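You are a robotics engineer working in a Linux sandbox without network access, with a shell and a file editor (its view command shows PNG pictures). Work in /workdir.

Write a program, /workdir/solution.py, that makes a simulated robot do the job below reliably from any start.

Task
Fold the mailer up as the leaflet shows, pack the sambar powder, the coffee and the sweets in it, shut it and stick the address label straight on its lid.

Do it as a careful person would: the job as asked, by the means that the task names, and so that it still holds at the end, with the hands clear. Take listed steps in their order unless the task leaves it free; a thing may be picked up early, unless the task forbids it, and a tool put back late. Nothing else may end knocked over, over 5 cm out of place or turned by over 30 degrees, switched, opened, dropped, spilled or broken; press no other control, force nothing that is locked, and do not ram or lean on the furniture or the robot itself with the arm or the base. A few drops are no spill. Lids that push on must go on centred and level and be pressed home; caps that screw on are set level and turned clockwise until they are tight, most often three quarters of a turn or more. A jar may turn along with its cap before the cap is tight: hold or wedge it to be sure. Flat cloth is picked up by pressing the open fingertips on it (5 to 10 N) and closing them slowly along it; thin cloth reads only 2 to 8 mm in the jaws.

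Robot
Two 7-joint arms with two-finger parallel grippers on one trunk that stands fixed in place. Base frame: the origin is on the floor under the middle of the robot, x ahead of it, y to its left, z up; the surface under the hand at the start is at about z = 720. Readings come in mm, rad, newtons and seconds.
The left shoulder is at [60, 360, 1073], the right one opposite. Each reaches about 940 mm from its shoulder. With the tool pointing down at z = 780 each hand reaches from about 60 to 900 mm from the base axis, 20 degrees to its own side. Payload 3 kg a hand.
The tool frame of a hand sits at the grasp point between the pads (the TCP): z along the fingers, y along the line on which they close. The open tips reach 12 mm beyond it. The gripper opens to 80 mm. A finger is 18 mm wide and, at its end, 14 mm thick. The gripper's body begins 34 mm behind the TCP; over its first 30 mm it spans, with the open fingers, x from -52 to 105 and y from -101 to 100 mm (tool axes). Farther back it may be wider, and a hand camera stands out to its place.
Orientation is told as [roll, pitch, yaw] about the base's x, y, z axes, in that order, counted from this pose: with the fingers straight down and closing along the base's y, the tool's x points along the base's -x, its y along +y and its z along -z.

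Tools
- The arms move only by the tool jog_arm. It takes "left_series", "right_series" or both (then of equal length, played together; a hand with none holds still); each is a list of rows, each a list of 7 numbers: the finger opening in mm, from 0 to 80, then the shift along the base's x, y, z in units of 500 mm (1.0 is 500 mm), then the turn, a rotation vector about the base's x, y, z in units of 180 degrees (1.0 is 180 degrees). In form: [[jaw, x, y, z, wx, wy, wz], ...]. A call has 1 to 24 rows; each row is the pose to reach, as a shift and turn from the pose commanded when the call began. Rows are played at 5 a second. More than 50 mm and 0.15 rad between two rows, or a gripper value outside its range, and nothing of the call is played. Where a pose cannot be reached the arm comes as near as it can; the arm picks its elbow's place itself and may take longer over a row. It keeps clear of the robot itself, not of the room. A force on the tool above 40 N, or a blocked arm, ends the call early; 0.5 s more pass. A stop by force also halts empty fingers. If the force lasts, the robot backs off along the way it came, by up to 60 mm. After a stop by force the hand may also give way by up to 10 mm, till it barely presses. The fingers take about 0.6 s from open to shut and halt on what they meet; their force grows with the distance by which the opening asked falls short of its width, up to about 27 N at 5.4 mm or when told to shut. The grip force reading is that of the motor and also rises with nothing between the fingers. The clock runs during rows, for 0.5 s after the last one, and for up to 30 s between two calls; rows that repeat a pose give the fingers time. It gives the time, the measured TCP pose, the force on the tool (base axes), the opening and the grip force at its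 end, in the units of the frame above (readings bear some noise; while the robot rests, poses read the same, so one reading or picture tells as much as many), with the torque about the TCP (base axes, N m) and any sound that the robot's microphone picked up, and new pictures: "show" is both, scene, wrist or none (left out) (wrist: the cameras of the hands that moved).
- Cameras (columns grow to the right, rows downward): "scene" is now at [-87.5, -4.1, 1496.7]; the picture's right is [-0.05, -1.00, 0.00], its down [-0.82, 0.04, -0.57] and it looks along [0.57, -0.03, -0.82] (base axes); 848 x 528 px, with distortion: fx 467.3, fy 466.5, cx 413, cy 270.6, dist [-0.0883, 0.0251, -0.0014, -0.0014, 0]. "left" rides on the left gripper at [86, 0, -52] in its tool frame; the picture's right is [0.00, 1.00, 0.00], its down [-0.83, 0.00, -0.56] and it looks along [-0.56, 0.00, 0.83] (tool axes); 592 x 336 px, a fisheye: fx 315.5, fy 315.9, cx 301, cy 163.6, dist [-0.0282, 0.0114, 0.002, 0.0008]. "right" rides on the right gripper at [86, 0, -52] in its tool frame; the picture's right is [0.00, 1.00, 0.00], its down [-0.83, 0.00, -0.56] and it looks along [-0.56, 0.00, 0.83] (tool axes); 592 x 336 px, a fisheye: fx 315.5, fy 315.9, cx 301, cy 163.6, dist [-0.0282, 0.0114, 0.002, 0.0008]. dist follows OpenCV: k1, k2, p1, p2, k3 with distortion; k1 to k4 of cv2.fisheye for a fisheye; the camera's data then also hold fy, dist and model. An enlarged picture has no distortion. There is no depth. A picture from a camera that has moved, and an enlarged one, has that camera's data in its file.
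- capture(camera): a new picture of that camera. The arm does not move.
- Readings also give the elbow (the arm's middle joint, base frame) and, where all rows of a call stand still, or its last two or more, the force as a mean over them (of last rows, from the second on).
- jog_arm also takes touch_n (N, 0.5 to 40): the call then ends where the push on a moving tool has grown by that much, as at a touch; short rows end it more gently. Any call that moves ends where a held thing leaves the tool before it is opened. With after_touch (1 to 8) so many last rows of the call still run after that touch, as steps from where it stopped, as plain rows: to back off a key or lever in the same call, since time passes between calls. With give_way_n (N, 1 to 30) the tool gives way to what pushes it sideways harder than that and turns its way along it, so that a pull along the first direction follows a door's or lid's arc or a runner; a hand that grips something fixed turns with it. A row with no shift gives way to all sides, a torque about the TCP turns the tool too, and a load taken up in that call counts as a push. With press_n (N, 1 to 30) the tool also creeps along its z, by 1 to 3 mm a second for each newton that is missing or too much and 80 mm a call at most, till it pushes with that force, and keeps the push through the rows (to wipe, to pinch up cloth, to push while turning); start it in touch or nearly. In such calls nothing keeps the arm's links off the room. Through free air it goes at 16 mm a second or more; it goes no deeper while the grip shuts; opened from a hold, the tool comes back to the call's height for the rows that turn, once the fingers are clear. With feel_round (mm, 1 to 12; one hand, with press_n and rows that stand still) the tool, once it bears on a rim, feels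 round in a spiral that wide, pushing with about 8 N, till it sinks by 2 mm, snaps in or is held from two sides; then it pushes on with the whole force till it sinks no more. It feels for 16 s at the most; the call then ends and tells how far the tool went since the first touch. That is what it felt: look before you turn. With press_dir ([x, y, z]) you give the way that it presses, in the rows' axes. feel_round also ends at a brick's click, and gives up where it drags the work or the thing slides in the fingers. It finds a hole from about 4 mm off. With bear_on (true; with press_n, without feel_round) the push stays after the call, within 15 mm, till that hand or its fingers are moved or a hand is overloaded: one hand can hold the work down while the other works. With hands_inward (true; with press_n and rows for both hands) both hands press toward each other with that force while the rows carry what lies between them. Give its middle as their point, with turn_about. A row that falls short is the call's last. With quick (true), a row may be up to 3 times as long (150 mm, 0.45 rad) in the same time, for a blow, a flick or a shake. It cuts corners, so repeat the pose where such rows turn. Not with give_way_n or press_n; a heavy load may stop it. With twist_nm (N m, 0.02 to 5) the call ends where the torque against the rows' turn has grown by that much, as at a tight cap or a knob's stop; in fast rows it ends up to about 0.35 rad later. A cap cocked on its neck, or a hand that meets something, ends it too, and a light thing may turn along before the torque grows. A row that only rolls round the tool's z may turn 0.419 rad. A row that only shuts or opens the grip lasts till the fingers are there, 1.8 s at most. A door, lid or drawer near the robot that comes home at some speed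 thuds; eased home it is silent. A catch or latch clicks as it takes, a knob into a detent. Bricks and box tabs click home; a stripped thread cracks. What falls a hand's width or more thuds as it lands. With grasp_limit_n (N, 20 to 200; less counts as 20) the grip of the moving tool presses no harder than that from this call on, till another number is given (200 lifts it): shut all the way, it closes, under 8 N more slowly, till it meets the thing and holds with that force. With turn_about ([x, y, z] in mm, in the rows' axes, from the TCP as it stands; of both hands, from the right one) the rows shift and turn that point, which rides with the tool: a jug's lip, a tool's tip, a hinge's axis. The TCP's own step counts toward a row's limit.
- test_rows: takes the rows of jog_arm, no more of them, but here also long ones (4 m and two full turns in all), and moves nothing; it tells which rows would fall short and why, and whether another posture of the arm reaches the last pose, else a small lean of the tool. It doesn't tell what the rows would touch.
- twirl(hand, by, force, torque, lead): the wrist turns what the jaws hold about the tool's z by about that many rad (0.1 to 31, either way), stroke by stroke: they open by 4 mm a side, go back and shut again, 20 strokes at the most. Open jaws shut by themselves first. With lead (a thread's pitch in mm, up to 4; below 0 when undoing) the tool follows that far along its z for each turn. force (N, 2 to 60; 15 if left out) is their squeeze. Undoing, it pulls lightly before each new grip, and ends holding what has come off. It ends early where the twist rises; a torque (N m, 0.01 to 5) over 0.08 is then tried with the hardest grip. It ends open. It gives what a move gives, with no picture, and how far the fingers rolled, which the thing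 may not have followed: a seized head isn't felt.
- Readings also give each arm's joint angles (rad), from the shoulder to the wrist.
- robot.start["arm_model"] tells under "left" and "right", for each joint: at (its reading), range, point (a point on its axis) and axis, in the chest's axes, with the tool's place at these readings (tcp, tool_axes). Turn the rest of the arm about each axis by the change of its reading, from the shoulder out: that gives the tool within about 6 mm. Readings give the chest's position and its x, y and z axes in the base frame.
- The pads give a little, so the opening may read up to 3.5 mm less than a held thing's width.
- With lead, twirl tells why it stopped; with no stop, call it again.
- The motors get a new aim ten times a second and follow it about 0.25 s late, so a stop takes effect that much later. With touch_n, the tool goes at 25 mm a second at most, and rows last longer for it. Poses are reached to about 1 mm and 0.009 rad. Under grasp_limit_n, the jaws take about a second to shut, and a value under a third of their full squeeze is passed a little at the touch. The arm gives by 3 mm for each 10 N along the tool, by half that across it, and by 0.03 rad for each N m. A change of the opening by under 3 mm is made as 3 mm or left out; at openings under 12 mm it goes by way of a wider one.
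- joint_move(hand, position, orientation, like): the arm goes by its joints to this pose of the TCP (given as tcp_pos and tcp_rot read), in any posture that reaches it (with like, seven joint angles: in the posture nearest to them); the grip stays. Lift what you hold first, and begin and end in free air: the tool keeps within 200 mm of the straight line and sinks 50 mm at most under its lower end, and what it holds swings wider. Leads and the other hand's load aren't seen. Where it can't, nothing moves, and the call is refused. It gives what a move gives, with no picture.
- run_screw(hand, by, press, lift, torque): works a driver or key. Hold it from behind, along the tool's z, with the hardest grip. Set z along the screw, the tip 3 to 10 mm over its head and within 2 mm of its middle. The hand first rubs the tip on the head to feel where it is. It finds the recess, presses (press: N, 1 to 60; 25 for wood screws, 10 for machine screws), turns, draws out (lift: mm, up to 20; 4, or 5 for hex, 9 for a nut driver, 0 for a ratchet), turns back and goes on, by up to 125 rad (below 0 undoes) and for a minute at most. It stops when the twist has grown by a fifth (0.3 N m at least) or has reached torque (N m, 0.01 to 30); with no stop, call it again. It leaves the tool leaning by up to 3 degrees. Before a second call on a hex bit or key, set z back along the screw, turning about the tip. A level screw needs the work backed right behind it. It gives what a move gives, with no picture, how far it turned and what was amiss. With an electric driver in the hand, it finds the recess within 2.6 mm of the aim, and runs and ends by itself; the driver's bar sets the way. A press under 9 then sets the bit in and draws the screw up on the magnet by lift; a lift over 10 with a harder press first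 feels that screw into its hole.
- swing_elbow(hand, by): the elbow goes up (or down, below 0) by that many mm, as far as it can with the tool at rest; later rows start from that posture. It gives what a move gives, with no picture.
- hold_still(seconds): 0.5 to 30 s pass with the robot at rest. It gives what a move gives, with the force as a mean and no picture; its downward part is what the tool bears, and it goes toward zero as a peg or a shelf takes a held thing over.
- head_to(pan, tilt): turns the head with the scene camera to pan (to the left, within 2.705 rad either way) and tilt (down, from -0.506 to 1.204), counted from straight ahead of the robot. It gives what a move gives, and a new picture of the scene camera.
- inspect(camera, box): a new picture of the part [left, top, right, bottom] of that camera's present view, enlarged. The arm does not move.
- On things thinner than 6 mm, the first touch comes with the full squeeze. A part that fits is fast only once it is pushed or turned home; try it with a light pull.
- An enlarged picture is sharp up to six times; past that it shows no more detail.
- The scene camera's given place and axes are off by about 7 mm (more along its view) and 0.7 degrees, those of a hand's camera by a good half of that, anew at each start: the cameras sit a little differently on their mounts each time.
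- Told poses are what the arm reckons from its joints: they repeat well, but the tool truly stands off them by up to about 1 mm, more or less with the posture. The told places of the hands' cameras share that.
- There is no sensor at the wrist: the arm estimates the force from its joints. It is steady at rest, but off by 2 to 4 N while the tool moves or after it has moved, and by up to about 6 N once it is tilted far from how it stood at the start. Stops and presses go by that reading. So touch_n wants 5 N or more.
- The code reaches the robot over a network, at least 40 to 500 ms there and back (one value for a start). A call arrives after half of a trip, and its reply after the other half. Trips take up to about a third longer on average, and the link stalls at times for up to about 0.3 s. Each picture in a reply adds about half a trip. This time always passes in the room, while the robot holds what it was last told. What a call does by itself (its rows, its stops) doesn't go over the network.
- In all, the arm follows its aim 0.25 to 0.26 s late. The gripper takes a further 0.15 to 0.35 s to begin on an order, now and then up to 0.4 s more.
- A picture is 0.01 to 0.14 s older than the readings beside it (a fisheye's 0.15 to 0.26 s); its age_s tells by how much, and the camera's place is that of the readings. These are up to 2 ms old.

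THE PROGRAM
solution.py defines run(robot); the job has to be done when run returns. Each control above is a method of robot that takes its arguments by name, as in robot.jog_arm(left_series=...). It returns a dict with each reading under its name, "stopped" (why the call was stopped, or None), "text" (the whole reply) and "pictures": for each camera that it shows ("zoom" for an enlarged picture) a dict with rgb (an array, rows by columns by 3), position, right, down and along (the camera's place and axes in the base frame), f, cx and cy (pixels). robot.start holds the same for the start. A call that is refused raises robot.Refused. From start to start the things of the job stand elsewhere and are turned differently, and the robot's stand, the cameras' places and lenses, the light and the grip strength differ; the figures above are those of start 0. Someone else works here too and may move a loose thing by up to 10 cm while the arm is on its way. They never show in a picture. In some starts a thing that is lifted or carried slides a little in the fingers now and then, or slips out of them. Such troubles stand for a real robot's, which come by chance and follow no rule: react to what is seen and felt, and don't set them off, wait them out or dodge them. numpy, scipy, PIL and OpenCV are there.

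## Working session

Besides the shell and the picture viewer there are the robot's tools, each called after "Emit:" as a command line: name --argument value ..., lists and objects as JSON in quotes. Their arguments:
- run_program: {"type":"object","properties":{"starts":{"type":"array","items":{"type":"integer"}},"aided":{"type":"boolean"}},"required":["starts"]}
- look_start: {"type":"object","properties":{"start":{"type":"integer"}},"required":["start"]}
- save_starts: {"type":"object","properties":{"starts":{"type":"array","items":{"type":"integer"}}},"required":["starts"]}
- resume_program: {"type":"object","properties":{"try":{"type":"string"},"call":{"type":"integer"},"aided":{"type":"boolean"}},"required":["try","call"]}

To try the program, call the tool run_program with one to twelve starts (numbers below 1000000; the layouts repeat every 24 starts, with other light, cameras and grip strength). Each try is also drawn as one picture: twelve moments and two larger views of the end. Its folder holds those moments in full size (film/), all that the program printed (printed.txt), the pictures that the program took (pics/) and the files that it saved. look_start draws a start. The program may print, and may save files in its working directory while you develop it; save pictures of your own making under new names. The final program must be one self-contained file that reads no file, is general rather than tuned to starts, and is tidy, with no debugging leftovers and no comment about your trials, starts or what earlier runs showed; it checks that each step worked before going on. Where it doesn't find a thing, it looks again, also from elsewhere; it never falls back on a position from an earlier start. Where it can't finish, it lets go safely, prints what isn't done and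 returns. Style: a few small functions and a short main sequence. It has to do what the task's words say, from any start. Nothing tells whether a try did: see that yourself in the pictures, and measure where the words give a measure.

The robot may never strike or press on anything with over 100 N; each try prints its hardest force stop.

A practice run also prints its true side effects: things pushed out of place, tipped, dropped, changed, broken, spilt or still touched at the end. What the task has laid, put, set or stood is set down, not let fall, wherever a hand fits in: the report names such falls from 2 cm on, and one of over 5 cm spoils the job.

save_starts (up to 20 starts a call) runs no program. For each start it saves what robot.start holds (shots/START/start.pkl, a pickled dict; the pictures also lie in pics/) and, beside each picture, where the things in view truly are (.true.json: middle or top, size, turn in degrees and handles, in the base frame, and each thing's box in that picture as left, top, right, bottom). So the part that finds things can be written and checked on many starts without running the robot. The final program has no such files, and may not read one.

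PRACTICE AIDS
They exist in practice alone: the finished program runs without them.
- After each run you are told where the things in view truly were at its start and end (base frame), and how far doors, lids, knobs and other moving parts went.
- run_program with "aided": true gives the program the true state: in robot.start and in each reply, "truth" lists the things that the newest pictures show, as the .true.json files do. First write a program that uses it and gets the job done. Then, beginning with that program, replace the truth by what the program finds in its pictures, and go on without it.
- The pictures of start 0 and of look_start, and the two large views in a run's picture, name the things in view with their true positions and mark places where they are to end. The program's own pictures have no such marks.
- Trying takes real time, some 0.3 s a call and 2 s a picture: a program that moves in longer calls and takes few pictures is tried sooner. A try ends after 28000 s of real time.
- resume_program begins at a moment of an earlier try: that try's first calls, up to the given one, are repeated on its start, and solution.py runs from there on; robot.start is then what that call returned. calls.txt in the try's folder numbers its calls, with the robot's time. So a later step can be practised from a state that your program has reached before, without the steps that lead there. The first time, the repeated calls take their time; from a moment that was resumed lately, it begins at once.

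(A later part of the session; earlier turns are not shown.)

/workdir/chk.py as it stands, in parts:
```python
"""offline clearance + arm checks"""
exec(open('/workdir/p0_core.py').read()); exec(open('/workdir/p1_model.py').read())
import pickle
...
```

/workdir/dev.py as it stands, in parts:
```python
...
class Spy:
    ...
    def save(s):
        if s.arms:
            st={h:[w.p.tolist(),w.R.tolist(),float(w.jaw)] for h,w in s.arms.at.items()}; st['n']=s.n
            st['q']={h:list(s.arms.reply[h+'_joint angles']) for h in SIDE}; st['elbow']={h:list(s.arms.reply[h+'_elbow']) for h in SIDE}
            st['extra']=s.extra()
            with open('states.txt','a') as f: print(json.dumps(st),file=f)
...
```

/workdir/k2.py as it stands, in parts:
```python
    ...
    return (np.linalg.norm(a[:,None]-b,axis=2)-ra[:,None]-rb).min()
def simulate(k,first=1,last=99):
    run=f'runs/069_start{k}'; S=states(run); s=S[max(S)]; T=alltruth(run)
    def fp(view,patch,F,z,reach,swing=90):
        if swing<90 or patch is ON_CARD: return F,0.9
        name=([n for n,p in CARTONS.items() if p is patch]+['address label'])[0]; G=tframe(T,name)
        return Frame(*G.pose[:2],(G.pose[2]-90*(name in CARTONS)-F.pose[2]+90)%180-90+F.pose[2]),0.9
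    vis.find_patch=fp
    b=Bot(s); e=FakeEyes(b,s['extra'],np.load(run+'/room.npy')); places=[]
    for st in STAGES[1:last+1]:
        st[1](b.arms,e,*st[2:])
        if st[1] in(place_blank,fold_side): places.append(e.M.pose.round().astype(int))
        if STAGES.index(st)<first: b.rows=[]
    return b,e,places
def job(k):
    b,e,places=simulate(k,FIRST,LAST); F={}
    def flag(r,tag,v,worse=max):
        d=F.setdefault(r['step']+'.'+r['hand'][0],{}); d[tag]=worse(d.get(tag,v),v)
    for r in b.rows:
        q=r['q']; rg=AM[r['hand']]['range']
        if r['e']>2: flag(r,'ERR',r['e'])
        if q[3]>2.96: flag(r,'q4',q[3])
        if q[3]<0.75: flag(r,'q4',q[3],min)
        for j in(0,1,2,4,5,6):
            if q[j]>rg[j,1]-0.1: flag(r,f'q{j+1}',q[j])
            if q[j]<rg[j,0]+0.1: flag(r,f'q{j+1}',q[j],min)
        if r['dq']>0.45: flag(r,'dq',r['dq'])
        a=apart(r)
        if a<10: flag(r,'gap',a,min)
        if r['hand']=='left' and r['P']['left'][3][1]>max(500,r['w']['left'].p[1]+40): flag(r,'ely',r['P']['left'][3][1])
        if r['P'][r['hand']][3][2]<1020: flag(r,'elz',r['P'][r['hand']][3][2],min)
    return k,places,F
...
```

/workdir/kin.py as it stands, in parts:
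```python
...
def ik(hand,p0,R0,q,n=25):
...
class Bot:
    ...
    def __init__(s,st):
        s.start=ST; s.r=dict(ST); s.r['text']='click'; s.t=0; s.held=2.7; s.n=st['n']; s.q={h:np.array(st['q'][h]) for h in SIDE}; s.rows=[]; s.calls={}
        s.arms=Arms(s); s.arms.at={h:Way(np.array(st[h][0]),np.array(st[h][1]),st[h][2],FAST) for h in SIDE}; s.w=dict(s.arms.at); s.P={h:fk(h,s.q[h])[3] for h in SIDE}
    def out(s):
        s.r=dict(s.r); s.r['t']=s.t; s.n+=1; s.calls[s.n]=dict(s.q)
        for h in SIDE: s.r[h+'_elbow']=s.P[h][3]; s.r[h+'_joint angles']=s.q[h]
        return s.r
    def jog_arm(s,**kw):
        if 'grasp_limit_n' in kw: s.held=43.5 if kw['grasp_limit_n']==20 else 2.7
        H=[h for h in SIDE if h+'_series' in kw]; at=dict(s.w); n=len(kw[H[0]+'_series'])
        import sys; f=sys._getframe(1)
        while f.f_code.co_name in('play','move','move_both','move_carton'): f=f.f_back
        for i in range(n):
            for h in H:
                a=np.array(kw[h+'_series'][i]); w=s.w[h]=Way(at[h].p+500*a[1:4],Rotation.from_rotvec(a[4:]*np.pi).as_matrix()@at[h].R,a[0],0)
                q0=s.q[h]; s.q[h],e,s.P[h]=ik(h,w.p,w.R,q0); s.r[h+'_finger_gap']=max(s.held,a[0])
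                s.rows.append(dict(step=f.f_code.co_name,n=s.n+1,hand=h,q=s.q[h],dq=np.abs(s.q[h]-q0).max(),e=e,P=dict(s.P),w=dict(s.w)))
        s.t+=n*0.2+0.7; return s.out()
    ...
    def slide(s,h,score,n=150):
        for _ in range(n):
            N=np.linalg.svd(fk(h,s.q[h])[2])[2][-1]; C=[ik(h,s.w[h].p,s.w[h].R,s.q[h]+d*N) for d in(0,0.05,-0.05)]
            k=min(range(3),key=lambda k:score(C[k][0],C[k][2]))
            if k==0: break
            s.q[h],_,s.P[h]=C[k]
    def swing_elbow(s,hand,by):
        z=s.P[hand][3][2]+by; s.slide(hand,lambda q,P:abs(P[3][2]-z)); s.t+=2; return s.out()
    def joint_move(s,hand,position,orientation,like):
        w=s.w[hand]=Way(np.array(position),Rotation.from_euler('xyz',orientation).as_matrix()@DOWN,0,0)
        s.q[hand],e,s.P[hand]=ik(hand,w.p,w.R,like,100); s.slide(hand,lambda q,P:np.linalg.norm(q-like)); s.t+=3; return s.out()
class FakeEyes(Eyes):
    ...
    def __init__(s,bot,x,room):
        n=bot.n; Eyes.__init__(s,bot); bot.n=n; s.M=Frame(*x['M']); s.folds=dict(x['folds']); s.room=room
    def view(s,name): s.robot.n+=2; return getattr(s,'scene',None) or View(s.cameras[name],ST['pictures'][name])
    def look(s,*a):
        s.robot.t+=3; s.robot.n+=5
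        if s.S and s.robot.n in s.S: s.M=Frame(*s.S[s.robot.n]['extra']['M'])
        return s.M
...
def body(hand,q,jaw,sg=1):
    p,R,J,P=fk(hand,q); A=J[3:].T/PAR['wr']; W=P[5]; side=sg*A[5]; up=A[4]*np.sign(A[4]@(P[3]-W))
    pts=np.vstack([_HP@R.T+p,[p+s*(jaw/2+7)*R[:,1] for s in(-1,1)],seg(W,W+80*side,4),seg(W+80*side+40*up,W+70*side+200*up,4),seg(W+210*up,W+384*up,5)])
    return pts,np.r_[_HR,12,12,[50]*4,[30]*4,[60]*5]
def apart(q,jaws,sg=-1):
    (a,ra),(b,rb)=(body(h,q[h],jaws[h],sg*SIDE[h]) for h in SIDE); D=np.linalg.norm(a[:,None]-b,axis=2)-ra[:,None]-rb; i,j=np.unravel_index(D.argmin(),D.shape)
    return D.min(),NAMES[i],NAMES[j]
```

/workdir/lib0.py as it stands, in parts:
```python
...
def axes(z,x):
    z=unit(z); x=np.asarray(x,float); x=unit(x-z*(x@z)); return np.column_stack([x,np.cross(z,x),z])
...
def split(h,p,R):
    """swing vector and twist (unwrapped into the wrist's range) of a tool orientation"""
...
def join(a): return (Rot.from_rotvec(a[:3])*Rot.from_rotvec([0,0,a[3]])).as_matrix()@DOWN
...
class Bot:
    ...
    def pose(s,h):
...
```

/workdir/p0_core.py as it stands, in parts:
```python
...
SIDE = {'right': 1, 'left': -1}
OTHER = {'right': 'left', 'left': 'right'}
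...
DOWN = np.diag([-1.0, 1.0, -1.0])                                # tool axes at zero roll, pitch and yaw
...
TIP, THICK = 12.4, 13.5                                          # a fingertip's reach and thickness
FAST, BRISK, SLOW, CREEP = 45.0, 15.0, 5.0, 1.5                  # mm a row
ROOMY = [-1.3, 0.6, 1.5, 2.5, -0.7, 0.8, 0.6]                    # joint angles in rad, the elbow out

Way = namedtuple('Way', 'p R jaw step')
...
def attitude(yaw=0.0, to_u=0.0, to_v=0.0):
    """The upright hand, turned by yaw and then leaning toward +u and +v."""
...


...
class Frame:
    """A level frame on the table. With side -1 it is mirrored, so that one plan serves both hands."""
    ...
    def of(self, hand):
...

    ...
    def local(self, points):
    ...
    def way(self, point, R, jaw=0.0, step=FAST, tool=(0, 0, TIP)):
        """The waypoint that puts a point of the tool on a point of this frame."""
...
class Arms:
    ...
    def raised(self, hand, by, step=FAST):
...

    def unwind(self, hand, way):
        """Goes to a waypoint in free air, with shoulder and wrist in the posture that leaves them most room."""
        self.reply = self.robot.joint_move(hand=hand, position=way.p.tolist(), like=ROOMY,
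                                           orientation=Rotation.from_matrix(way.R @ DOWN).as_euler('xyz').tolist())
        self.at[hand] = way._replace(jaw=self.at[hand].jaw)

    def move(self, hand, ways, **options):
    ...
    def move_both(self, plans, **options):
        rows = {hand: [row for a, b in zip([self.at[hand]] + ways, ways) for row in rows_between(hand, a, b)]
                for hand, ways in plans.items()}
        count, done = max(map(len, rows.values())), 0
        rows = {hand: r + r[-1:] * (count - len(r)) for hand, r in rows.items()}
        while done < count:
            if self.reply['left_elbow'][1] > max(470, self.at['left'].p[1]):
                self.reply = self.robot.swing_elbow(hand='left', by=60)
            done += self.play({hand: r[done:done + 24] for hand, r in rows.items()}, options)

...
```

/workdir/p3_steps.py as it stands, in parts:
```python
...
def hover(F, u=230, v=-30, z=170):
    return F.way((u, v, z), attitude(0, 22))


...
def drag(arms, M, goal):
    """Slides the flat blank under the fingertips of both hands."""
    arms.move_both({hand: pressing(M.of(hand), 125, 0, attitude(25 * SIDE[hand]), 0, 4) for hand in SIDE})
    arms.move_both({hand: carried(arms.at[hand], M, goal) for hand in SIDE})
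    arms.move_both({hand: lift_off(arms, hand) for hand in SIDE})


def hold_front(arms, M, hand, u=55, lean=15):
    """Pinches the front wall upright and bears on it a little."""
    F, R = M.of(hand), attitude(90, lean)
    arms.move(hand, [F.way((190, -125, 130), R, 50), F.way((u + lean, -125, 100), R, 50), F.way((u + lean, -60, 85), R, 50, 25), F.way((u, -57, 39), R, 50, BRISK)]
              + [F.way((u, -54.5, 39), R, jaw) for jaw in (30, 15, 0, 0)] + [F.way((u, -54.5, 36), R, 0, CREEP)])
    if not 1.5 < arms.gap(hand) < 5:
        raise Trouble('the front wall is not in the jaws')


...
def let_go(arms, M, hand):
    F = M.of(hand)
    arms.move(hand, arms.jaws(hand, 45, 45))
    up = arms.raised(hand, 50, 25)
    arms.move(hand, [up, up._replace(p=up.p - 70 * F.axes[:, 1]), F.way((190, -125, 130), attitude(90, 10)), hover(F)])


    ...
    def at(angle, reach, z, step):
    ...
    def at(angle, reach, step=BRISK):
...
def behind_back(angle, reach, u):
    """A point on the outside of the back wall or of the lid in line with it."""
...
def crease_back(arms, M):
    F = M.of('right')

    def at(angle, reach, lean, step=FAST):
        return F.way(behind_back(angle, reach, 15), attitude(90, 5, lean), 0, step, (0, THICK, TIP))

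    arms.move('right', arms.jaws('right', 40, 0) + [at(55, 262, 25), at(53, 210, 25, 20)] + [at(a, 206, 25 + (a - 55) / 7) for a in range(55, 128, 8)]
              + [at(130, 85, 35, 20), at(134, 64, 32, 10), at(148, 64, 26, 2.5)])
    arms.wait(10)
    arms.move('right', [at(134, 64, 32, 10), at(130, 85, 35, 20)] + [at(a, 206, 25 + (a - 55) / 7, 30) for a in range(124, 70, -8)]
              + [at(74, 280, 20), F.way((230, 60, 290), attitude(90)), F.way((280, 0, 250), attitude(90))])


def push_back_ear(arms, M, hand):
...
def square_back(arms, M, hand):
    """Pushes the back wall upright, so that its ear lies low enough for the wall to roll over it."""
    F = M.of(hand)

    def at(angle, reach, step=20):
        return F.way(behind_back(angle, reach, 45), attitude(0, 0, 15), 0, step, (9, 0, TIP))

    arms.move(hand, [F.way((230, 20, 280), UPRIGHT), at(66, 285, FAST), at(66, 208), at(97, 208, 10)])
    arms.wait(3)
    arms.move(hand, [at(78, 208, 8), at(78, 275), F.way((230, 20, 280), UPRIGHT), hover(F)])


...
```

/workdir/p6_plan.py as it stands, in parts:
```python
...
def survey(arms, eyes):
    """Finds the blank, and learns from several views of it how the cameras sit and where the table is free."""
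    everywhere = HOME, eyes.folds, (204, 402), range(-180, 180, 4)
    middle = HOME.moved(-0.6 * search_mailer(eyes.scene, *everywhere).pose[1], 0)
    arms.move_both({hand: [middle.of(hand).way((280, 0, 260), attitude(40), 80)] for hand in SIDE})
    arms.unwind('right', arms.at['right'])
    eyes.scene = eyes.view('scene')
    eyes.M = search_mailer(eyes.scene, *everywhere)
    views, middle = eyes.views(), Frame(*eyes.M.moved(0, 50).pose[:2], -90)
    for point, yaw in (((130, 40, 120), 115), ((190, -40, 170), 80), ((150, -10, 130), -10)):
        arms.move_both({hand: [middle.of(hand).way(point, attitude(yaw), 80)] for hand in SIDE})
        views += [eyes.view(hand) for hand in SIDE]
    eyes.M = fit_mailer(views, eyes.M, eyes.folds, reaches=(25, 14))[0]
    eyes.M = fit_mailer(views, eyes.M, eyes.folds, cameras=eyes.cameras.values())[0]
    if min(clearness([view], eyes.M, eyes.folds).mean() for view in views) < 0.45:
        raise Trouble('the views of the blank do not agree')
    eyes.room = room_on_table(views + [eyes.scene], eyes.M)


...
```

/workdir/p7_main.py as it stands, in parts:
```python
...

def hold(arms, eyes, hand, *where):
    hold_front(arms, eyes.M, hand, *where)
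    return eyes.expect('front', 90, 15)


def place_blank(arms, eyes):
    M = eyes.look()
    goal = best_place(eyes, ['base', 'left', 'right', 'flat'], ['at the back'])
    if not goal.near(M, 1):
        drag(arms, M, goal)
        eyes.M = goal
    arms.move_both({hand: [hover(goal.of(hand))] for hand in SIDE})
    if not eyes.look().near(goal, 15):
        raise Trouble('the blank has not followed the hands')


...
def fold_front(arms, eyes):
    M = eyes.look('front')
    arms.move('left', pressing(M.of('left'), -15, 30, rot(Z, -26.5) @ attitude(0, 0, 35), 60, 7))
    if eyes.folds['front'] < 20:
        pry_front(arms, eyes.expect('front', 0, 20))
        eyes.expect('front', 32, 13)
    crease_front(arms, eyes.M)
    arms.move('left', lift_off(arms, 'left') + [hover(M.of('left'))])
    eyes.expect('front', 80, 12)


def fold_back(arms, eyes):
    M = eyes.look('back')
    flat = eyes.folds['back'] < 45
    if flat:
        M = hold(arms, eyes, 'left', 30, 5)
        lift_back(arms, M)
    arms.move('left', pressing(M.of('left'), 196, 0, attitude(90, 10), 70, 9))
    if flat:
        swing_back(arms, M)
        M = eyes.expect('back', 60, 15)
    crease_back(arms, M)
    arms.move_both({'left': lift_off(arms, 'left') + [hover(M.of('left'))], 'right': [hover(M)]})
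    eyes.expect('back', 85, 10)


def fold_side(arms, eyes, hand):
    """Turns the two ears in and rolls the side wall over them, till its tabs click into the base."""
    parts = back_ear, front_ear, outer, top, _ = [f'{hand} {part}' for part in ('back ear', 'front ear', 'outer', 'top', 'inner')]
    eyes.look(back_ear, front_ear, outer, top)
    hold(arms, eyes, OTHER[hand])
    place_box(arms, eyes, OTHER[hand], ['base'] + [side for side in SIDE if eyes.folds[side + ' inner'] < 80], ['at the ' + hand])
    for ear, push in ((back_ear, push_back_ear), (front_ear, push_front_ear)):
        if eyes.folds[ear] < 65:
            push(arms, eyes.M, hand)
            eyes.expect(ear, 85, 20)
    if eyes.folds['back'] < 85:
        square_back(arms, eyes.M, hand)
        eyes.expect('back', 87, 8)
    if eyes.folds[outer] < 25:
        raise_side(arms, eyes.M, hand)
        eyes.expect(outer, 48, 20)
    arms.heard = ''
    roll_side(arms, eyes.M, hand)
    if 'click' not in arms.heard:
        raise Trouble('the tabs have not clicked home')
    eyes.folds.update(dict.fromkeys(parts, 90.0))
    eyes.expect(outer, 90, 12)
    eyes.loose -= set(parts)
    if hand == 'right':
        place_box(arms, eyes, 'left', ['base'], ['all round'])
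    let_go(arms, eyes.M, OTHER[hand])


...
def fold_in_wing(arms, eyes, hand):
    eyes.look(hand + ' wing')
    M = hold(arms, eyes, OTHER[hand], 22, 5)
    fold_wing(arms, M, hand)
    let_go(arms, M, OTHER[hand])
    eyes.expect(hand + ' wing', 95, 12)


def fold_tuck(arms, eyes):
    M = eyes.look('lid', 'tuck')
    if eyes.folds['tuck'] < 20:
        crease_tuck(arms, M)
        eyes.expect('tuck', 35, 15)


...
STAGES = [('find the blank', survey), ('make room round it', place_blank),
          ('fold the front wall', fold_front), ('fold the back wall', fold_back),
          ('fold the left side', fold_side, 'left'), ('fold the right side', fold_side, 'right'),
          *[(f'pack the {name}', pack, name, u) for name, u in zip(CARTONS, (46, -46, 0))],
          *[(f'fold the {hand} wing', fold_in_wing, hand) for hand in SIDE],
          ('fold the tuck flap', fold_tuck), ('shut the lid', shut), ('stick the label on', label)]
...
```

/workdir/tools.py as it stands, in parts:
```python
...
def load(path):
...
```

View /workdir/v/a.png

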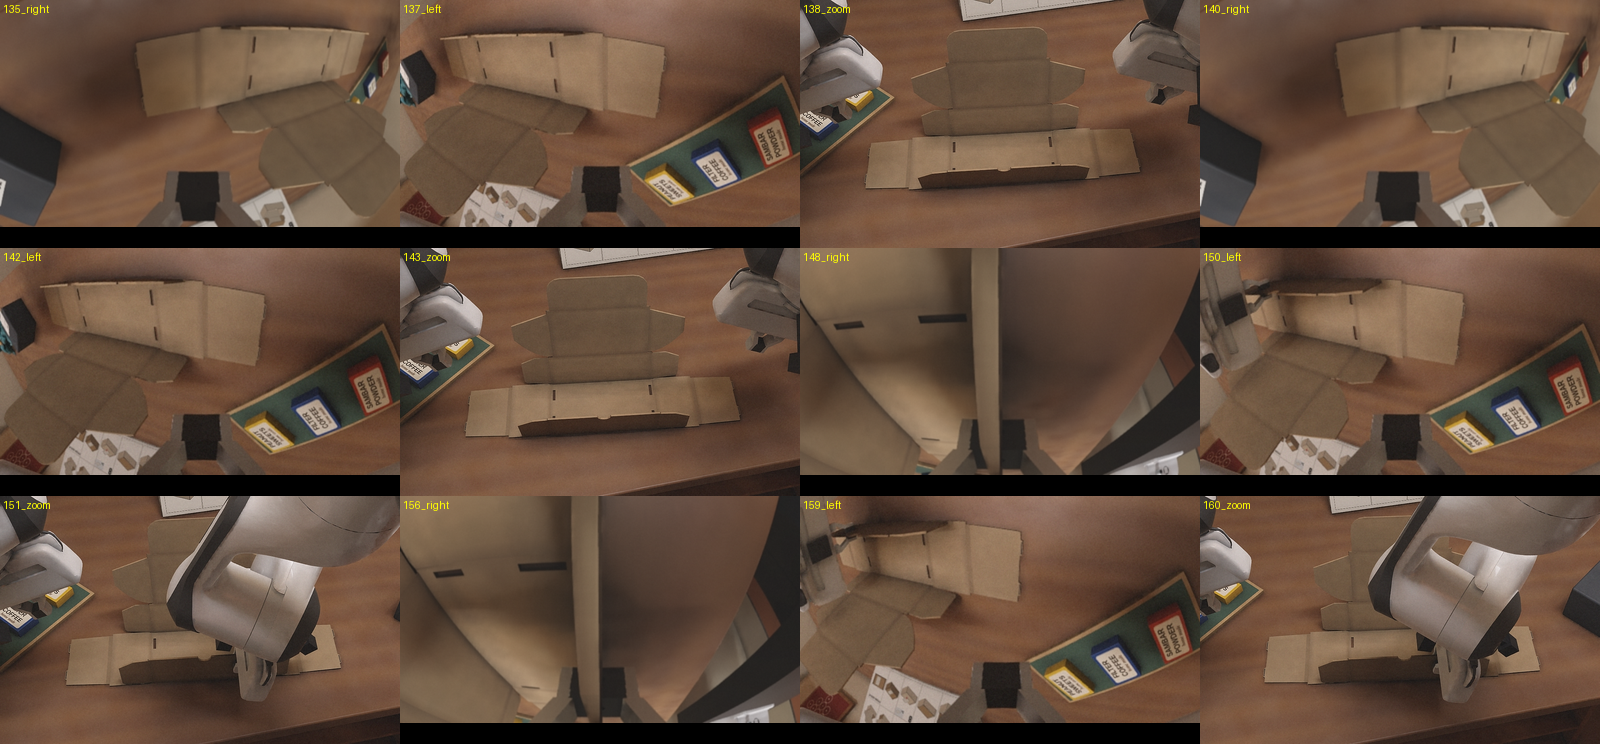

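```bash
cd /workdir && sed -i 's/def apart(q,jaws,sg=-1)/def apart(q,jaws,sg=1)/; s/\[50\]\*4,\[30\]\*4,\[60\]\*5/[62]*4,[42]*4,[65]*5/' kin.py && sed -i "s/P=dict(s.P),w=dict(s.w)))/P=dict(s.P),w=dict(s.w),Q=dict(s.q)))/" kin.py && cat >> kin.py <<'E'
def flags(rows,wall=520,gap=0):
    F={}
    def flag(r,tag,v,worse=max):
        k=r['step']+'.'+r['hand'][0]+':'+tag; F[k]=worse(F.get(k,v),v)
    for r in rows:
        q=r['q']; rg=AM[r['hand']]['range']
        if q[3]>2.97: flag(r,'near',q[3])
        if q[3]<0.75: flag(r,'far',q[3],min)
        for j in(0,2,4,5):
            if q[j]>rg[j,1]-0.1 or q[j]<rg[j,0]+0.1: flag(r,f'q{j+1}',abs(q[j]))
        if r['dq']>0.5: flag(r,'dq',r['dq'])
        if np.linalg.norm(r['w']['left'].p-r['w']['right'].p)<400:
            a,i,j=apart(r['Q'],{h:r['w'][h].jaw for h in SIDE})
            if a<gap: flag(r,f'{i}-{j}',a,min)
        if r['hand']=='left' and r['P']['left'][3][1]>max(wall,r['w']['left'].p[1]+40): flag(r,'wall',r['P']['left'][3][1])
        if r['P'][r['hand']][3][2]<960: flag(r,'elz',r['P'][r['hand']][3][2],min)
        if r['e']>2: flag(r,'ERR',r['e']); break
    return F
def fresh(ways,likes):
    st={'n':0,'q':likes,**{h:[w.p,w.R,w.jaw] for h,w in ways.items()}}; b=Bot(st)
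    for h,w in ways.items(): b.joint_move(h,w.p,Rotation.from_matrix(w.R@DOWN).as_euler('xyz'),np.array(likes[h],float))
    b.swing_elbow_=b.swing_elbow; b.arms.reply=b.r
    return b
def summary(Fs):
    K={}
    for F in Fs:
        for k,v in F.items(): K.setdefault(k,[]).append(v)
    return f'{sum(map(bool,Fs))}/{len(Fs)} '+' '.join(f'{k}x{len(v)}({max(v,key=abs):.3g})' for k,v in sorted(K.items(),key=lambda kv:-len(kv[1]))[:6])
OUT=ROOMY; UP=[0.3,0,0,2.6,0.5,0.6,0]; IN=[1.3,0.4,-1.1,2.6,1.2,0.8,-0.8]; HALF=[-0.9,0.2,1.2,2.6,0,0.6,0.3]
rng=np.random.default_rng(1)
POSES=[Frame(*p) for p in rng.uniform((430,-130,-112),(520,130,-75),(16,3))]
E
python3 - <<'E'
s=open('/workdir/p3_steps.py').read()
s=s.replace("attitude(0, 22))","attitude(0, 22, 12))")
s=s.replace("[F.way((190, -125, 130), R, 50), F.way((u + lean, -125, 100), R, 50), F.way((u + lean, -60, 85), R, 50, 25),","[F.way((190, -70, 150), R, 50), F.way((u + lean, -70, 140), R, 50), F.way((u + lean, -60, 85), R, 50, 25),")
s=s.replace("""    up = arms.raised(hand, 50, 25)
    arms.move(hand, [up, up._replace(p=up.p - 70 * F.axes[:, 1]), F.way((190, -125, 130), attitude(90, 10)), hover(F)])""","""    arms.move(hand, [arms.raised(hand, 110, 25), F.way((190, -70, 150), attitude(90, 10)), hover(F)])""")
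open('/workdir/p3_steps.py','w').write(s)
s=open('/workdir/p0_core.py').read()
s=s.replace("""            if self.reply['left_elbow'][1] > max(470, self.at['left'].p[1]):
                self.reply = self.robot.swing_elbow(hand='left', by=60)
""","")
open('/workdir/p0_core.py','w').write(s)
E
cat > k3.py <<'E'
from kin import *
from multiprocessing import Pool
L=dict(OUT=OUT,UP=UP,IN=IN,HALF=HALF)
def job(a):
    step,hand,wk,hd=a; Fs=[]
    for M in POSES:
        b=fresh({h:hover(M.of(h)) for h in SIDE},{hand:L[wk],OTHER[hand]:L[hd]})
        hold_front(b.arms,M,OTHER[hand],*((22,5) if step is fold_wing else (62,15))); step(b.arms,M,hand); Fs.append(flags(b.rows,520+max(0,M.pose[1])))
    return f'{step.__name__} {hand[0]} {wk}/{hd} '+summary(Fs).replace(step.__name__,'')
A=[(s,h,w,d) for s in(push_back_ear,push_front_ear,square_back,raise_side,roll_side,fold_wing) for h,w,d in(('left','UP','OUT'),('left','IN','OUT'),('left','OUT','OUT'),('right','OUT','UP'),('right','OUT','HALF'))]
print('\n'.join(Pool(2).map(job,A)))
E
export OMP_NUM_THREADS=1 OPENBLAS_NUM_THREADS=1; time python3 k3.py 2>&1 | tail -40
```

```text
push_back_ear l UP/OUT 16/16 .l:palm-palmx16(-1.4) .l:q6x16(0.576) .l:q5x16(2.86) .l:ERRx15(44.7) .l:dqx1(0.731)
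push_back_ear l IN/OUT 16/16 .l:palm-palmx8(-1.41) .l:l7-l6x8(-27.1) .l:q5x8(2.86) .l:q6x8(0.576) .l:ERRx7(35.7) .l:dqx2(0.562)
push_back_ear l OUT/OUT 16/16 .l:wallx16(683) .l:palm-palmx16(-1.46)
push_back_ear r OUT/UP 16/16 .r:palm-palmx11(-1.45) .r:l7-l6x5(-20.4) hold_front.l:nearx3(3.04)
push_back_ear r OUT/HALF 16/16 .r:palm-palmx16(-1.44) hold_front.l:wallx2(542) hold_front.l:nearx1(3.02)
push_front_ear l UP/OUT 0/16 
push_front_ear l IN/OUT 0/16 
push_front_ear l OUT/OUT 12/16 .l:wallx11(592) .l:dqx4(0.67) .l:nearx1(2.98)
push_front_ear r OUT/UP 6/16 .r:dqx4(0.609) hold_front.l:nearx3(3.04)
push_front_ear r OUT/HALF 6/16 .r:dqx4(0.609) hold_front.l:wallx2(542) hold_front.l:nearx1(3.02)
square_back l UP/OUT 2/16 .l:farx2(0.725) .l:dqx2(0.7) .l:ERRx1(5.21)
square_back l IN/OUT 2/16 .l:farx2(0.679) .l:dqx2(0.7) .l:ERRx1(5.49)
square_back l OUT/OUT 11/16 .l:wallx10(597) .l:farx2(0.692) .l:dqx2(0.7) .l:ERRx1(5.39)
square_back r OUT/UP 6/16 .r:cam-l6x3(-11.9) hold_front.l:nearx3(3.04) .r:dqx2(0.525) .r:farx1(0.647)
square_back r OUT/HALF 5/16 .r:dqx2(0.525) hold_front.l:wallx2(542) .r:farx1(0.647) hold_front.l:nearx1(3.02)
raise_side l UP/OUT 0/16 
raise_side l IN/OUT 1/16 .l:l7-l6x1(-8.32)
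raise_side l OUT/OUT 11/16 .l:wallx11(618)
raise_side r OUT/UP 5/16 .r:palm-l6x4(-26.1) .r:l7-l6x4(-31.5) hold_front.l:nearx3(3.04)
raise_side r OUT/HALF 3/16 hold_front.l:wallx2(542) hold_front.l:nearx1(3.02)
roll_side l UP/OUT 0/16 
roll_side l IN/OUT 9/16 .l:l7-l6x9(-43.8)
roll_side l OUT/OUT 15/16 .l:wallx14(608) .l:dqx1(0.792)
roll_side r OUT/UP 5/16 .r:l7-l6x3(-20.2) hold_front.l:nearx3(3.04) .r:dqx1(0.546)
roll_side r OUT/HALF 4/16 hold_front.l:wallx2(542) .r:dqx1(0.546) hold_front.l:nearx1(3.02)
fold_wing l UP/OUT 0/16 
fold_wing l IN/OUT 0/16 
fold_wing l OUT/OUT 15/16 .l:wallx15(683) .l:nearx1(2.98)
fold_wing r OUT/UP 3/16 hold_front.l:nearx2(3.03) .r:q6x1(0.576) .r:ERRx1(4.42)
fold_wing r OUT/HALF 3/16 .r:q6x1(0.576) .r:ERRx1(4.42) hold_front.l:wallx1(526) hold_front.l:nearx1(2.97)
real	0m16.187s
user	0m31.352s
sys	0m0.090s
```

```bash
cd /workdir
cat > k4.py <<'E'
from kin import *
M=Frame(470,-90,-90)
for like in (HALF,[-1.1,0.4,1.4,2.6,-0.3,0.6,0.5],OUT):
    b=fresh({h:hover(M.of(h)) for h in SIDE},{'left':like,'right':OUT}); hold_front(b.arms,M,'right',62,15); b.rows=[]
    print(b.q['left'],b.P['left'][3].round()); push_back_ear(b.arms,M,'left')
    for i,r in enumerate(b.rows):
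        if i%4==3: print(i,M.local(r['w']['left'].p).round(),r['q'],r['P']['left'][3].round(),round(r['e']))
E
python3 k4.py 2>&1 | tail -60
```

```text
[-1.16  0.37  1.51  2.58  0.12  0.59  0.3 ] [ 183.  434. 1366.]
3 [-233.   -6.  167.] [-1.06  0.53  1.36  2.55 -0.12  0.51 -0.14] [ 216.  472. 1337.] 0
7 [-232.   16.  152.] [-1.01  0.68  1.26  2.5  -0.38  0.46 -0.57] [ 243.  505. 1302.] 0
11 [-230.   37.  138.] [-0.99  0.84  1.2   2.44 -0.62  0.44 -1.01] [ 263.  532. 1262.] 0
15 [-186.   40.   79.] [-0.78  1.    1.    2.34 -0.73  0.3  -1.11] [ 315.  516. 1206.] 0
19 [-148.   35.   38.] [-0.61  1.08  0.89  2.26 -0.76  0.2  -1.07] [ 345.  482. 1175.] 0
23 [-140.   18.   41.] [-0.53  0.99  0.82  2.34 -0.7   0.02 -0.85] [ 346.  456. 1198.] 0
27 [-129.   12.   45.] [-0.31  0.87  0.68  2.41 -0.53 -0.24 -0.6 ] [ 345.  398. 1228.] 0
31 [-113.    3.   50.] [-0.12  0.79  0.62  2.46 -0.23 -0.41 -0.37] [ 336.  345. 1247.] 0
35 [-85.   2.  54.] [ 0.25  0.7   0.5   2.42  0.32 -0.5  -0.14] [ 301.  256. 1267.] 0
39 [-61.  13.  54.] [ 0.74  0.66  0.18  2.24  0.87 -0.32 -0.1 ] [ 240.  176. 1274.] 0
43 [-38.  22.  53.] [ 1.07  0.7  -0.12  2.12  1.05 -0.17 -0.07] [ 197.  131. 1262.] 0
47 [-69.  12.  54.] [ 0.93  0.63 -0.01  2.21  1.08 -0.16 -0.18] [ 212.  158. 1280.] 0
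51 [-91.  -5. 115.] [ 1.24  0.41 -0.41  2.35  0.86  0.21  0.07] [ 155.  187. 1333.] 0
55 [-235.  -28.  181.] [ 0.98  0.02 -0.58  2.54  0.7   0.74 -0.11] [ 140.  321. 1387.] 0
[-1.18  0.53  1.5   2.58 -0.18  0.6   0.52] [ 199.  482. 1342.]
3 [-233.   -6.  167.] [-1.11  0.68  1.37  2.54 -0.42  0.55  0.08] [ 227.  514. 1308.] 0
7 [-232.   16.  152.] [-1.07  0.84  1.29  2.48 -0.66  0.53 -0.37] [ 249.  542. 1267.] 0
11 [-230.   37.  138.] [-1.06  0.99  1.24  2.41 -0.87  0.54 -0.85] [ 265.  565. 1223.] 0
15 [-186.   40.   79.] [-0.87  1.14  1.06  2.31 -0.99  0.41 -0.94] [ 311.  545. 1169.] 0
19 [-148.   35.   38.] [-0.7   1.21  0.95  2.22 -1.05  0.31 -0.89] [ 342.  511. 1140.] 0
23 [-140.   18.   41.] [-0.61  1.09  0.86  2.28 -1.07  0.11 -0.57] [ 346.  484. 1170.] 0
27 [-129.   12.   45.] [-0.24  0.85  0.55  2.33 -0.98 -0.26 -0.16] [ 346.  386. 1228.] 0
31 [-113.    3.   50.] [ 0.05  0.74  0.39  2.42 -0.58 -0.45  0.02] [ 327.  316. 1256.] 0
35 [-85.   2.  54.] [ 0.44  0.65  0.26  2.43  0.03 -0.48  0.2 ] [ 282.  232. 1275.] 0
39 [-61.  13.  54.] [ 0.85  0.64  0.01  2.3   0.5  -0.29  0.29] [ 227.  169. 1278.] 0
43 [-38.  22.  53.] [ 1.06  0.68 -0.16  2.2   0.62 -0.19  0.33] [ 199.  137. 1267.] 0
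47 [-69.  12.  54.] [ 0.91  0.61 -0.04  2.3   0.59 -0.18  0.28] [ 216.  167. 1285.] 0
51 [-91.  -5. 115.] [ 0.95  0.37 -0.15  2.39  0.55  0.13  0.3 ] [ 180.  213. 1339.] 0
55 [-235.  -28.  181.] [ 0.55  0.02 -0.14  2.54  0.68  0.73 -0.1 ] [ 141.  324. 1387.] 0
[-1.2   0.75  1.48  2.56 -0.53  0.67  0.76] [ 216.  536. 1300.]
3 [-233.   -6.  167.] [-1.16  0.9   1.39  2.51 -0.74  0.66  0.3 ] [ 238.  562. 1258.] 0
7 [-232.   16.  152.] [-1.13  1.05  1.33  2.44 -0.93  0.68 -0.19] [ 253.  583. 1214.] 0
11 [-230.   37.  138.] [-1.12  1.19  1.3   2.38 -1.09  0.69 -0.72] [ 263.  596. 1170.] 0
15 [-186.   40.   79.] [-0.96  1.32  1.14  2.28 -1.22  0.57 -0.82] [ 302.  575. 1117.] 0
19 [-148.   35.   38.] [-0.82  1.39  1.05  2.19 -1.29  0.48 -0.76] [ 330.  544. 1089.] 0
23 [-140.   18.   41.] [-0.78  1.32  0.99  2.24 -1.41  0.34 -0.39] [ 334.  534. 1108.] 0
27 [-129.   12.   45.] [-0.7   1.25  0.95  2.21 -1.79  0.24  0.3 ] [ 344.  513. 1126.] 0
31 [-113.    3.   50.] [-0.77  1.38  1.06  2.25 -2.1   0.45  0.89] [ 339.  529. 1094.] 0
35 [-85.   2.  54.] [-0.73  1.48  1.18  2.28 -2.26  0.82  1.47] [ 348.  514. 1070.] 0
39 [-61.  13.  54.] [-0.6   1.51  1.25  2.22 -2.18  1.08  1.75] [ 366.  475. 1065.] 0
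43 [-38.  22.  53.] [-0.51  1.53  1.27  2.14 -2.17  1.15  1.81] [ 375.  447. 1062.] 0
47 [-69.  12.  54.] [-0.61  1.52  1.27  2.22 -2.1   1.13  1.75] [ 365.  478. 1065.] 0
51 [-91.  -5. 115.] [-0.72  1.48  1.41  2.29 -1.8   1.19  1.64] [ 351.  507. 1088.] 0
55 [-235.  -28.  181.] [-1.24  1.59  1.55  2.47 -1.27  1.28  1.22] [ 239.  633. 1067.] 0
```

```bash
cd /workdir && ls v | head -30; ls runs/00[1-4]*/pics | head -30
```

```text
a.png
b.png
cal0.pkl
cal2.pkl
cal3.pkl
cal9.pkl
m0.png
m1.pngls: cannot access 'runs/00[1-4]*/pics': No such file or directory
```

```bash
cd /workdir && python3 - <<'E'
from PIL import Image
import glob
ims=[]
for p,b in (('runs/069_start33/pics/000_scene.png',(480,85,580,150)),('runs/069_start26/pics/000_scene.png',(450,60,550,125)),('runs/069_start24/pics/000_scene.png',(440,70,540,135))):
    ims.append(Image.open(p).crop(b).resize((400,260),Image.LANCZOS))
m=Image.new('RGB',(1200,260))
for i,x in enumerate(ims): m.paste(x,(400*i,0))
m.save('v/a.png')
E
grep -ho '"name": "[a-z ]*"' shots/*/pics/*.true.json runs/06[3-7]*/truth.txt | sort | uniq -c | sort -rn | awk '{$1="";$2="";printf "%s",$0}'; tail -1 runs/067*/truth.txt | python3 -c "
import json,sys
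for t in json.load(sys.stdin)['truth']:
    if 'label' in t['name'] or t['name'] in('mailer lid','mailer'): print(t)"
```

```text
  "address label"  "mailer right wall top"  "mailer lid"  "mailer right inner wall"  "mailer left wall top"  "mailer right lid wing"  "mailer right outer wall"  "mailer"  "mailer back wall"  "mailer left inner wall"  "mailer left lid wing"  "mailer left outer wall"  "mailer tuck flap"  "mailer front wall"  "label feeder"  "sweets"  "sambar powder"  "mailer inside"  "coffee"  "parcel goods board"  "mailer left front ear"  "mailer right front ear"  "mailer right back ear"  "mailer left back ear"  "mailer leaflet"{'name': 'mailer', 'centre': [466.0, -89.0, 721.0], 'size': [186.0, 108.0, 3.0], 'yaw': -90.0, 'tilt': 0, 'foot_top_z': [720.0, 723.0]}
{'name': 'address label', 'centre': [473.0, -111.0, 790.0], 'size': [60.0, 85.0, 0.0], 'yaw': -94.0, 'tilt': 2, 'foot_top_z': [788.0, 792.0]}
{'name': 'mailer lid', 'centre': [467.0, -89.0, 788.0], 'moves': 'turns', 'axis': [0.0, -1.0, 0.0], 'pivot': [519.0, -89.0, 790.0], 'now': 91.5, 'shut_open': [90.0, 0.0]}
{'name': 'label feeder', 'centre': [534.0, -440.0, 757.0], 'size': [120.0, 118.0, 75.0], 'yaw': -46.0, 'tilt': 0, 'foot_top_z': [720.0, 795.0]}
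```

View /workdir/v/a.png

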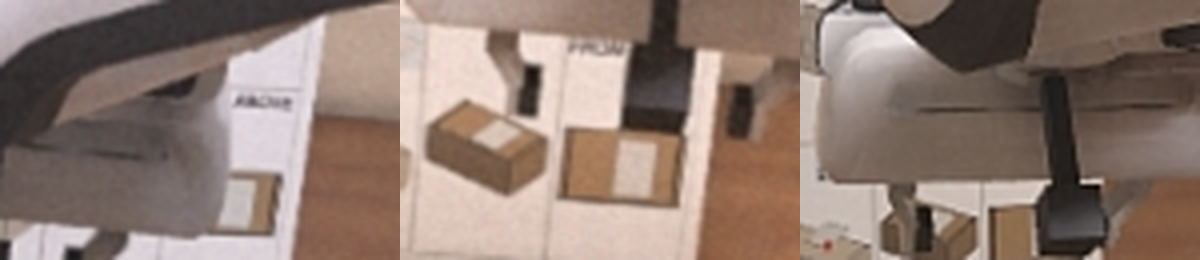

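```bash
cd /workdir && cat > ed.py <<'E'
def sub(f,*pairs):
    s=open('/workdir/'+f).read()
    for a,b in zip(pairs[::2],pairs[1::2]):
        assert a in s,(f,a); s=s.replace(a,b)
    open('/workdir/'+f,'w').write(s)
def redef(f,name,new):
    """replaces a top-level def"""
    import re
    s=open('/workdir/'+f).read(); m=re.search(r'^def %s\(.*?(?=\n\n\n|\n?\Z)'%name,s,re.S|re.M); assert m,name
    open('/workdir/'+f,'w').write(s[:m.start()]+new.strip('\n')+s[m.end():])
E
python3 - <<'E'
from ed import *
sub('p0_core.py',"ROOMY = [-1.3, 0.6, 1.5, 2.5, -0.7, 0.8, 0.6]                    # joint angles in rad, the elbow out\n",
"""ELBOW_UP = [0.3, 0.0, 0.0, 2.6, 0.5, 0.6, 0.0]                    # joint angles in rad
ELBOW_ASIDE = [-0.9, 0.2, 1.2, 2.6, 0.0, 0.6, 0.3]
ELBOW_OUT = [-1.3, 0.6, 1.5, 2.5, -0.7, 0.8, 0.6]
""",'''    def unwind(self, hand, way):
        """Goes to a waypoint in free air, with shoulder and wrist in the posture that leaves them most room."""
''','''    def unwind(self, hand, way, posture):
        """Goes to a waypoint in free air and brings the arm as near to a posture as it can be there."""
        self.move(hand, [way])
''',"like=ROOMY","like=posture","        self.at[hand] = way._replace(jaw=self.at[hand].jaw)\n","")
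sub('p6_plan.py',"arms.unwind('right', arms.at['right'])","arms.unwind('right', arms.at['right'], ELBOW_OUT)")
sub('p3_steps.py',"attitude(25 * SIDE[hand]), 0, 4)","attitude(25 * SIDE[hand], 0, 20), 0, 4)",
"F.way(behind_back(angle, reach, 15), attitude(90, 5, lean)","F.way(behind_back(angle, reach, 25), attitude(90, 12, lean)",
"[at(55, 262, 25), at(53, 210, 25, 20)] + [at(a, 206, 25 + (a - 55) / 7) for a in range(55, 128, 8)]","[at(55, 255, 12), at(49, 218, 14, 20)] + [at(a, 206, min(a / 3, 35)) for a in range(55, 128, 8)]",
"[at(a, 206, 25 + (a - 55) / 7, 30) for a in range(124, 70, -8)]\n              + [at(74, 280, 20),","[at(a, 206, min(a / 3, 35), 30) for a in range(124, 70, -8)]\n              + [at(76, 270, 12),",
"attitude(0, 0, 15), 0, step, (9, 0, TIP))","attitude(0, 10, 12), 0, step, (9, 0, TIP))","at(66, 285, FAST), at(66, 208)","at(69, 265, FAST), at(68, 208)","at(78, 275)","at(78, 265)")
sub('p7_main.py',"def hold(arms",'''def begin(arms, eyes, *doubtful, left=ELBOW_UP):
    """Brings both hands beside the mailer, with the wrists out of each other's way, and looks at it."""
    for hand, posture in (('left', left), ('right', ELBOW_OUT)):
        arms.unwind(hand, hover(eyes.M.of(hand)), posture)
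    return eyes.look(*doubtful)


def hold(arms''',
"M = eyes.look('front')","M = begin(arms, eyes, 'front')","M = eyes.look('back')","M = begin(arms, eyes, 'back')",
"eyes.look(back_ear, front_ear, outer, top)","begin(arms, eyes, back_ear, front_ear, outer, top, left=ELBOW_ASIDE)",
"    M = eyes.look()\n    C, top","    M = begin(arms, eyes)\n    arms.move('right', [hover(M, 330)])\n    C, top","eyes.look(hand + ' wing')","begin(arms, eyes, hand + ' wing')",
"M = eyes.look('lid', 'tuck')","M = begin(arms, eyes, 'lid', 'tuck')","    M = eyes.look()\n    A, _","    M = begin(arms, eyes)\n    A, _")
sub('kin.py',"OUT=ROOMY","OUT=ELBOW_OUT","for j in(0,2,4,5):","for j in(0,2,4):",
"        s.q[hand],e,s.P[hand]=ik(hand,w.p,w.R,like,100); s.slide(hand,lambda q,P:np.linalg.norm(q-like)); s.t+=3; return s.out()",
"""        q0=s.q[hand]; s.q[hand],e,s.P[hand]=ik(hand,w.p,w.R,like,100); s.slide(hand,lambda q,P:np.linalg.norm(q-like)); s.t+=1+np.abs(q0-s.q[hand]).max()
        if hasattr(s,'eyes'):
            for q in np.linspace(q0,s.q[hand],9):
                B,r=body(hand,q,0,SIDE[hand]); B=s.eyes.M.of(hand).local(B); near=(B[:,1]>-10-r)&(B[:,1]<90+r)&(B[:,2]-r<245)
                s.swings.append((min((B[:,2]-r).min()-80,np.min(np.r_[99,(B[:,0]-r-np.where(B[:,2]-r<165,143,90))[near]])),s.n,hand))
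        return s.out()""","s.rows=[]; s.calls={}","s.rows=[]; s.calls={}; s.swings=[]","s.room=room","s.room=room; bot.eyes=s",
"if a<gap: flag","if a<gap-4*(i[0]+j[0] in('pp','bc','cb')): flag")
s=open('k2.py').read()
i=s.index('def seg'); j=s.index('def simulate'); k=s.index('def job')
open('k2.py','w').write(s[:i]+s[j:k].replace("b.rows=[]","b.rows=[]; b.swings=[]").replace("        st[1](b.arms,e,*st[2:])\n","        i=len(b.rows); st[1](b.arms,e,*st[2:])\n        if STAGES.index(st)>=first: b.F.update({f'{STAGES.index(st)} {n}':v for n,v in flags(b.rows[i:],520+max(0,e.M.pose[1])).items()})\n").replace("places=[]","places=[]; b.F={}")+'''def job(k):
    b,e,places=simulate(k,FIRST,LAST)
    if b.swings and min(b.swings)[0]<20: b.F['99 swing']=min(b.swings)[0]
    return k,places,b.F
if __name__=='__main__':
    FIRST,LAST=map(int,sys.argv[1:3]) if len(sys.argv)>2 else (1,99)
    R=Pool(2).map(job,list(map(int,sys.argv[3:])) or range(24,36)); steps={}
    for k,_,F in R:
        for s,v in F.items(): steps.setdefault(s,[]).append((k,v))
    for s,L in sorted(steps.items(),key=lambda x:int(x[0].split()[0])): print(s,' '.join(f'{k}:{v:.3g}' for k,v in L[:5])+(f' +{len(L)-5}' if len(L)>5 else ''),end=' | ')
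''')
E
export OMP_NUM_THREADS=1 OPENBLAS_NUM_THREADS=1; python3 k2.py 2>&1 | tail -20
```

```text
2 crease_front.r:block-cam 24:-7.14 25:-7.14 26:-7.14 27:-7.14 28:-7.14 +7 | 2 crease_front.r:dq 24:0.651 25:0.678 26:0.647 28:0.727 29:0.896 +5 | 2 pry_front.r:dq 28:0.505 31:0.514 | 3 hold_front.l:near 33:2.98 | 4 push_back_ear.l:palm-palm 24:-8.24 26:-8.25 29:-8.2 30:-8.21 31:-8.21 +2 | 4 push_back_ear.l:wall 25:574 26:614 28:528 29:569 30:613 +4 | 4 push_back_ear.l:ERR 25:4.17 28:4.74 32:3.43 34:3.12 | 4 push_back_ear.l:l7-l6 27:-23.1 | 5 push_back_ear.r:palm-palm 24:-8.19 25:-8.2 26:-8.13 27:-8.16 28:-8.2 +6 | 5 push_back_ear.r:l7-l6 32:-20.8 | 5 raise_side.r:l7-l6 32:-4.53 | 5 roll_side.r:l7-l6 32:-6.39 | 6 seek.l:near 24:2.98 25:2.98 26:3.04 27:2.98 28:2.98 +7 | 6 seek.l:dq 26:0.649 | 6 pick.l:near 26:3.04 33:3.03 | 6 pick.l:dq 26:1.34 33:0.764 | 6 pick.l:q3 26:2.86 | 6 put.l:near 33:3 | 7 seek.l:near 24:2.98 25:2.98 26:3.04 27:2.98 28:2.98 +7 | 7 seek.l:dq 26:0.52 | 7 pick.l:near 26:3.04 | 7 pick.l:dq 26:1.31 | 7 pick.l:q3 26:2.86 | 7 put.l:near 26:2.98 | 7 put.l:q1 26:2.86 | 7 pack.l:wall 26:649 | 8 seek.l:near 24:3.04 25:2.98 26:3 27:2.98 28:2.98 +7 | 8 pick.l:near 24:3.04 26:2.99 31:3 | 8 pick.l:dq 24:1.11 26:0.525 | 8 pick.l:q3 24:2.86 | 8 put.l:near 24:2.99 26:3.01 | 8 unwind.l:wall 26:649 | 8 seek.l:dq 31:0.656 | 8 seek.l:wall 31:591 | 8 pick.l:wall 31:592 | 8 put.l:wall 31:529 | 8 put.l:q1 31:2.86 | 8 pack.l:wall 31:631 | 9 unwind.l:wall 31:631 | 11 crease_tuck.r:dq 30:0.519 32:0.683 33:0.519 | 11 crease_tuck.r:ERR 32:11.1 35:5.52 | 12 shut_lid.r:far 27:0.441 32:0.745 | 12 shut_lid.r:ERR 27:2.27 | 13 unwind.r:far 27:0.105 | 13 unwind.r:ERR 27:274 | 13 seek.r:near 30:2.99 31:3.04 | 13 peel_label.r:near 30:3 31:3.04 32:3.04 35:3.04 | 13 peel_label.r:dq 31:0.52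 | 13 peel_label.r:ERR 31:5.86 | 99 swing 24:-59.9 25:-39.9 26:-25.6 27:-2.84 28:-30.7 +7 | 
```

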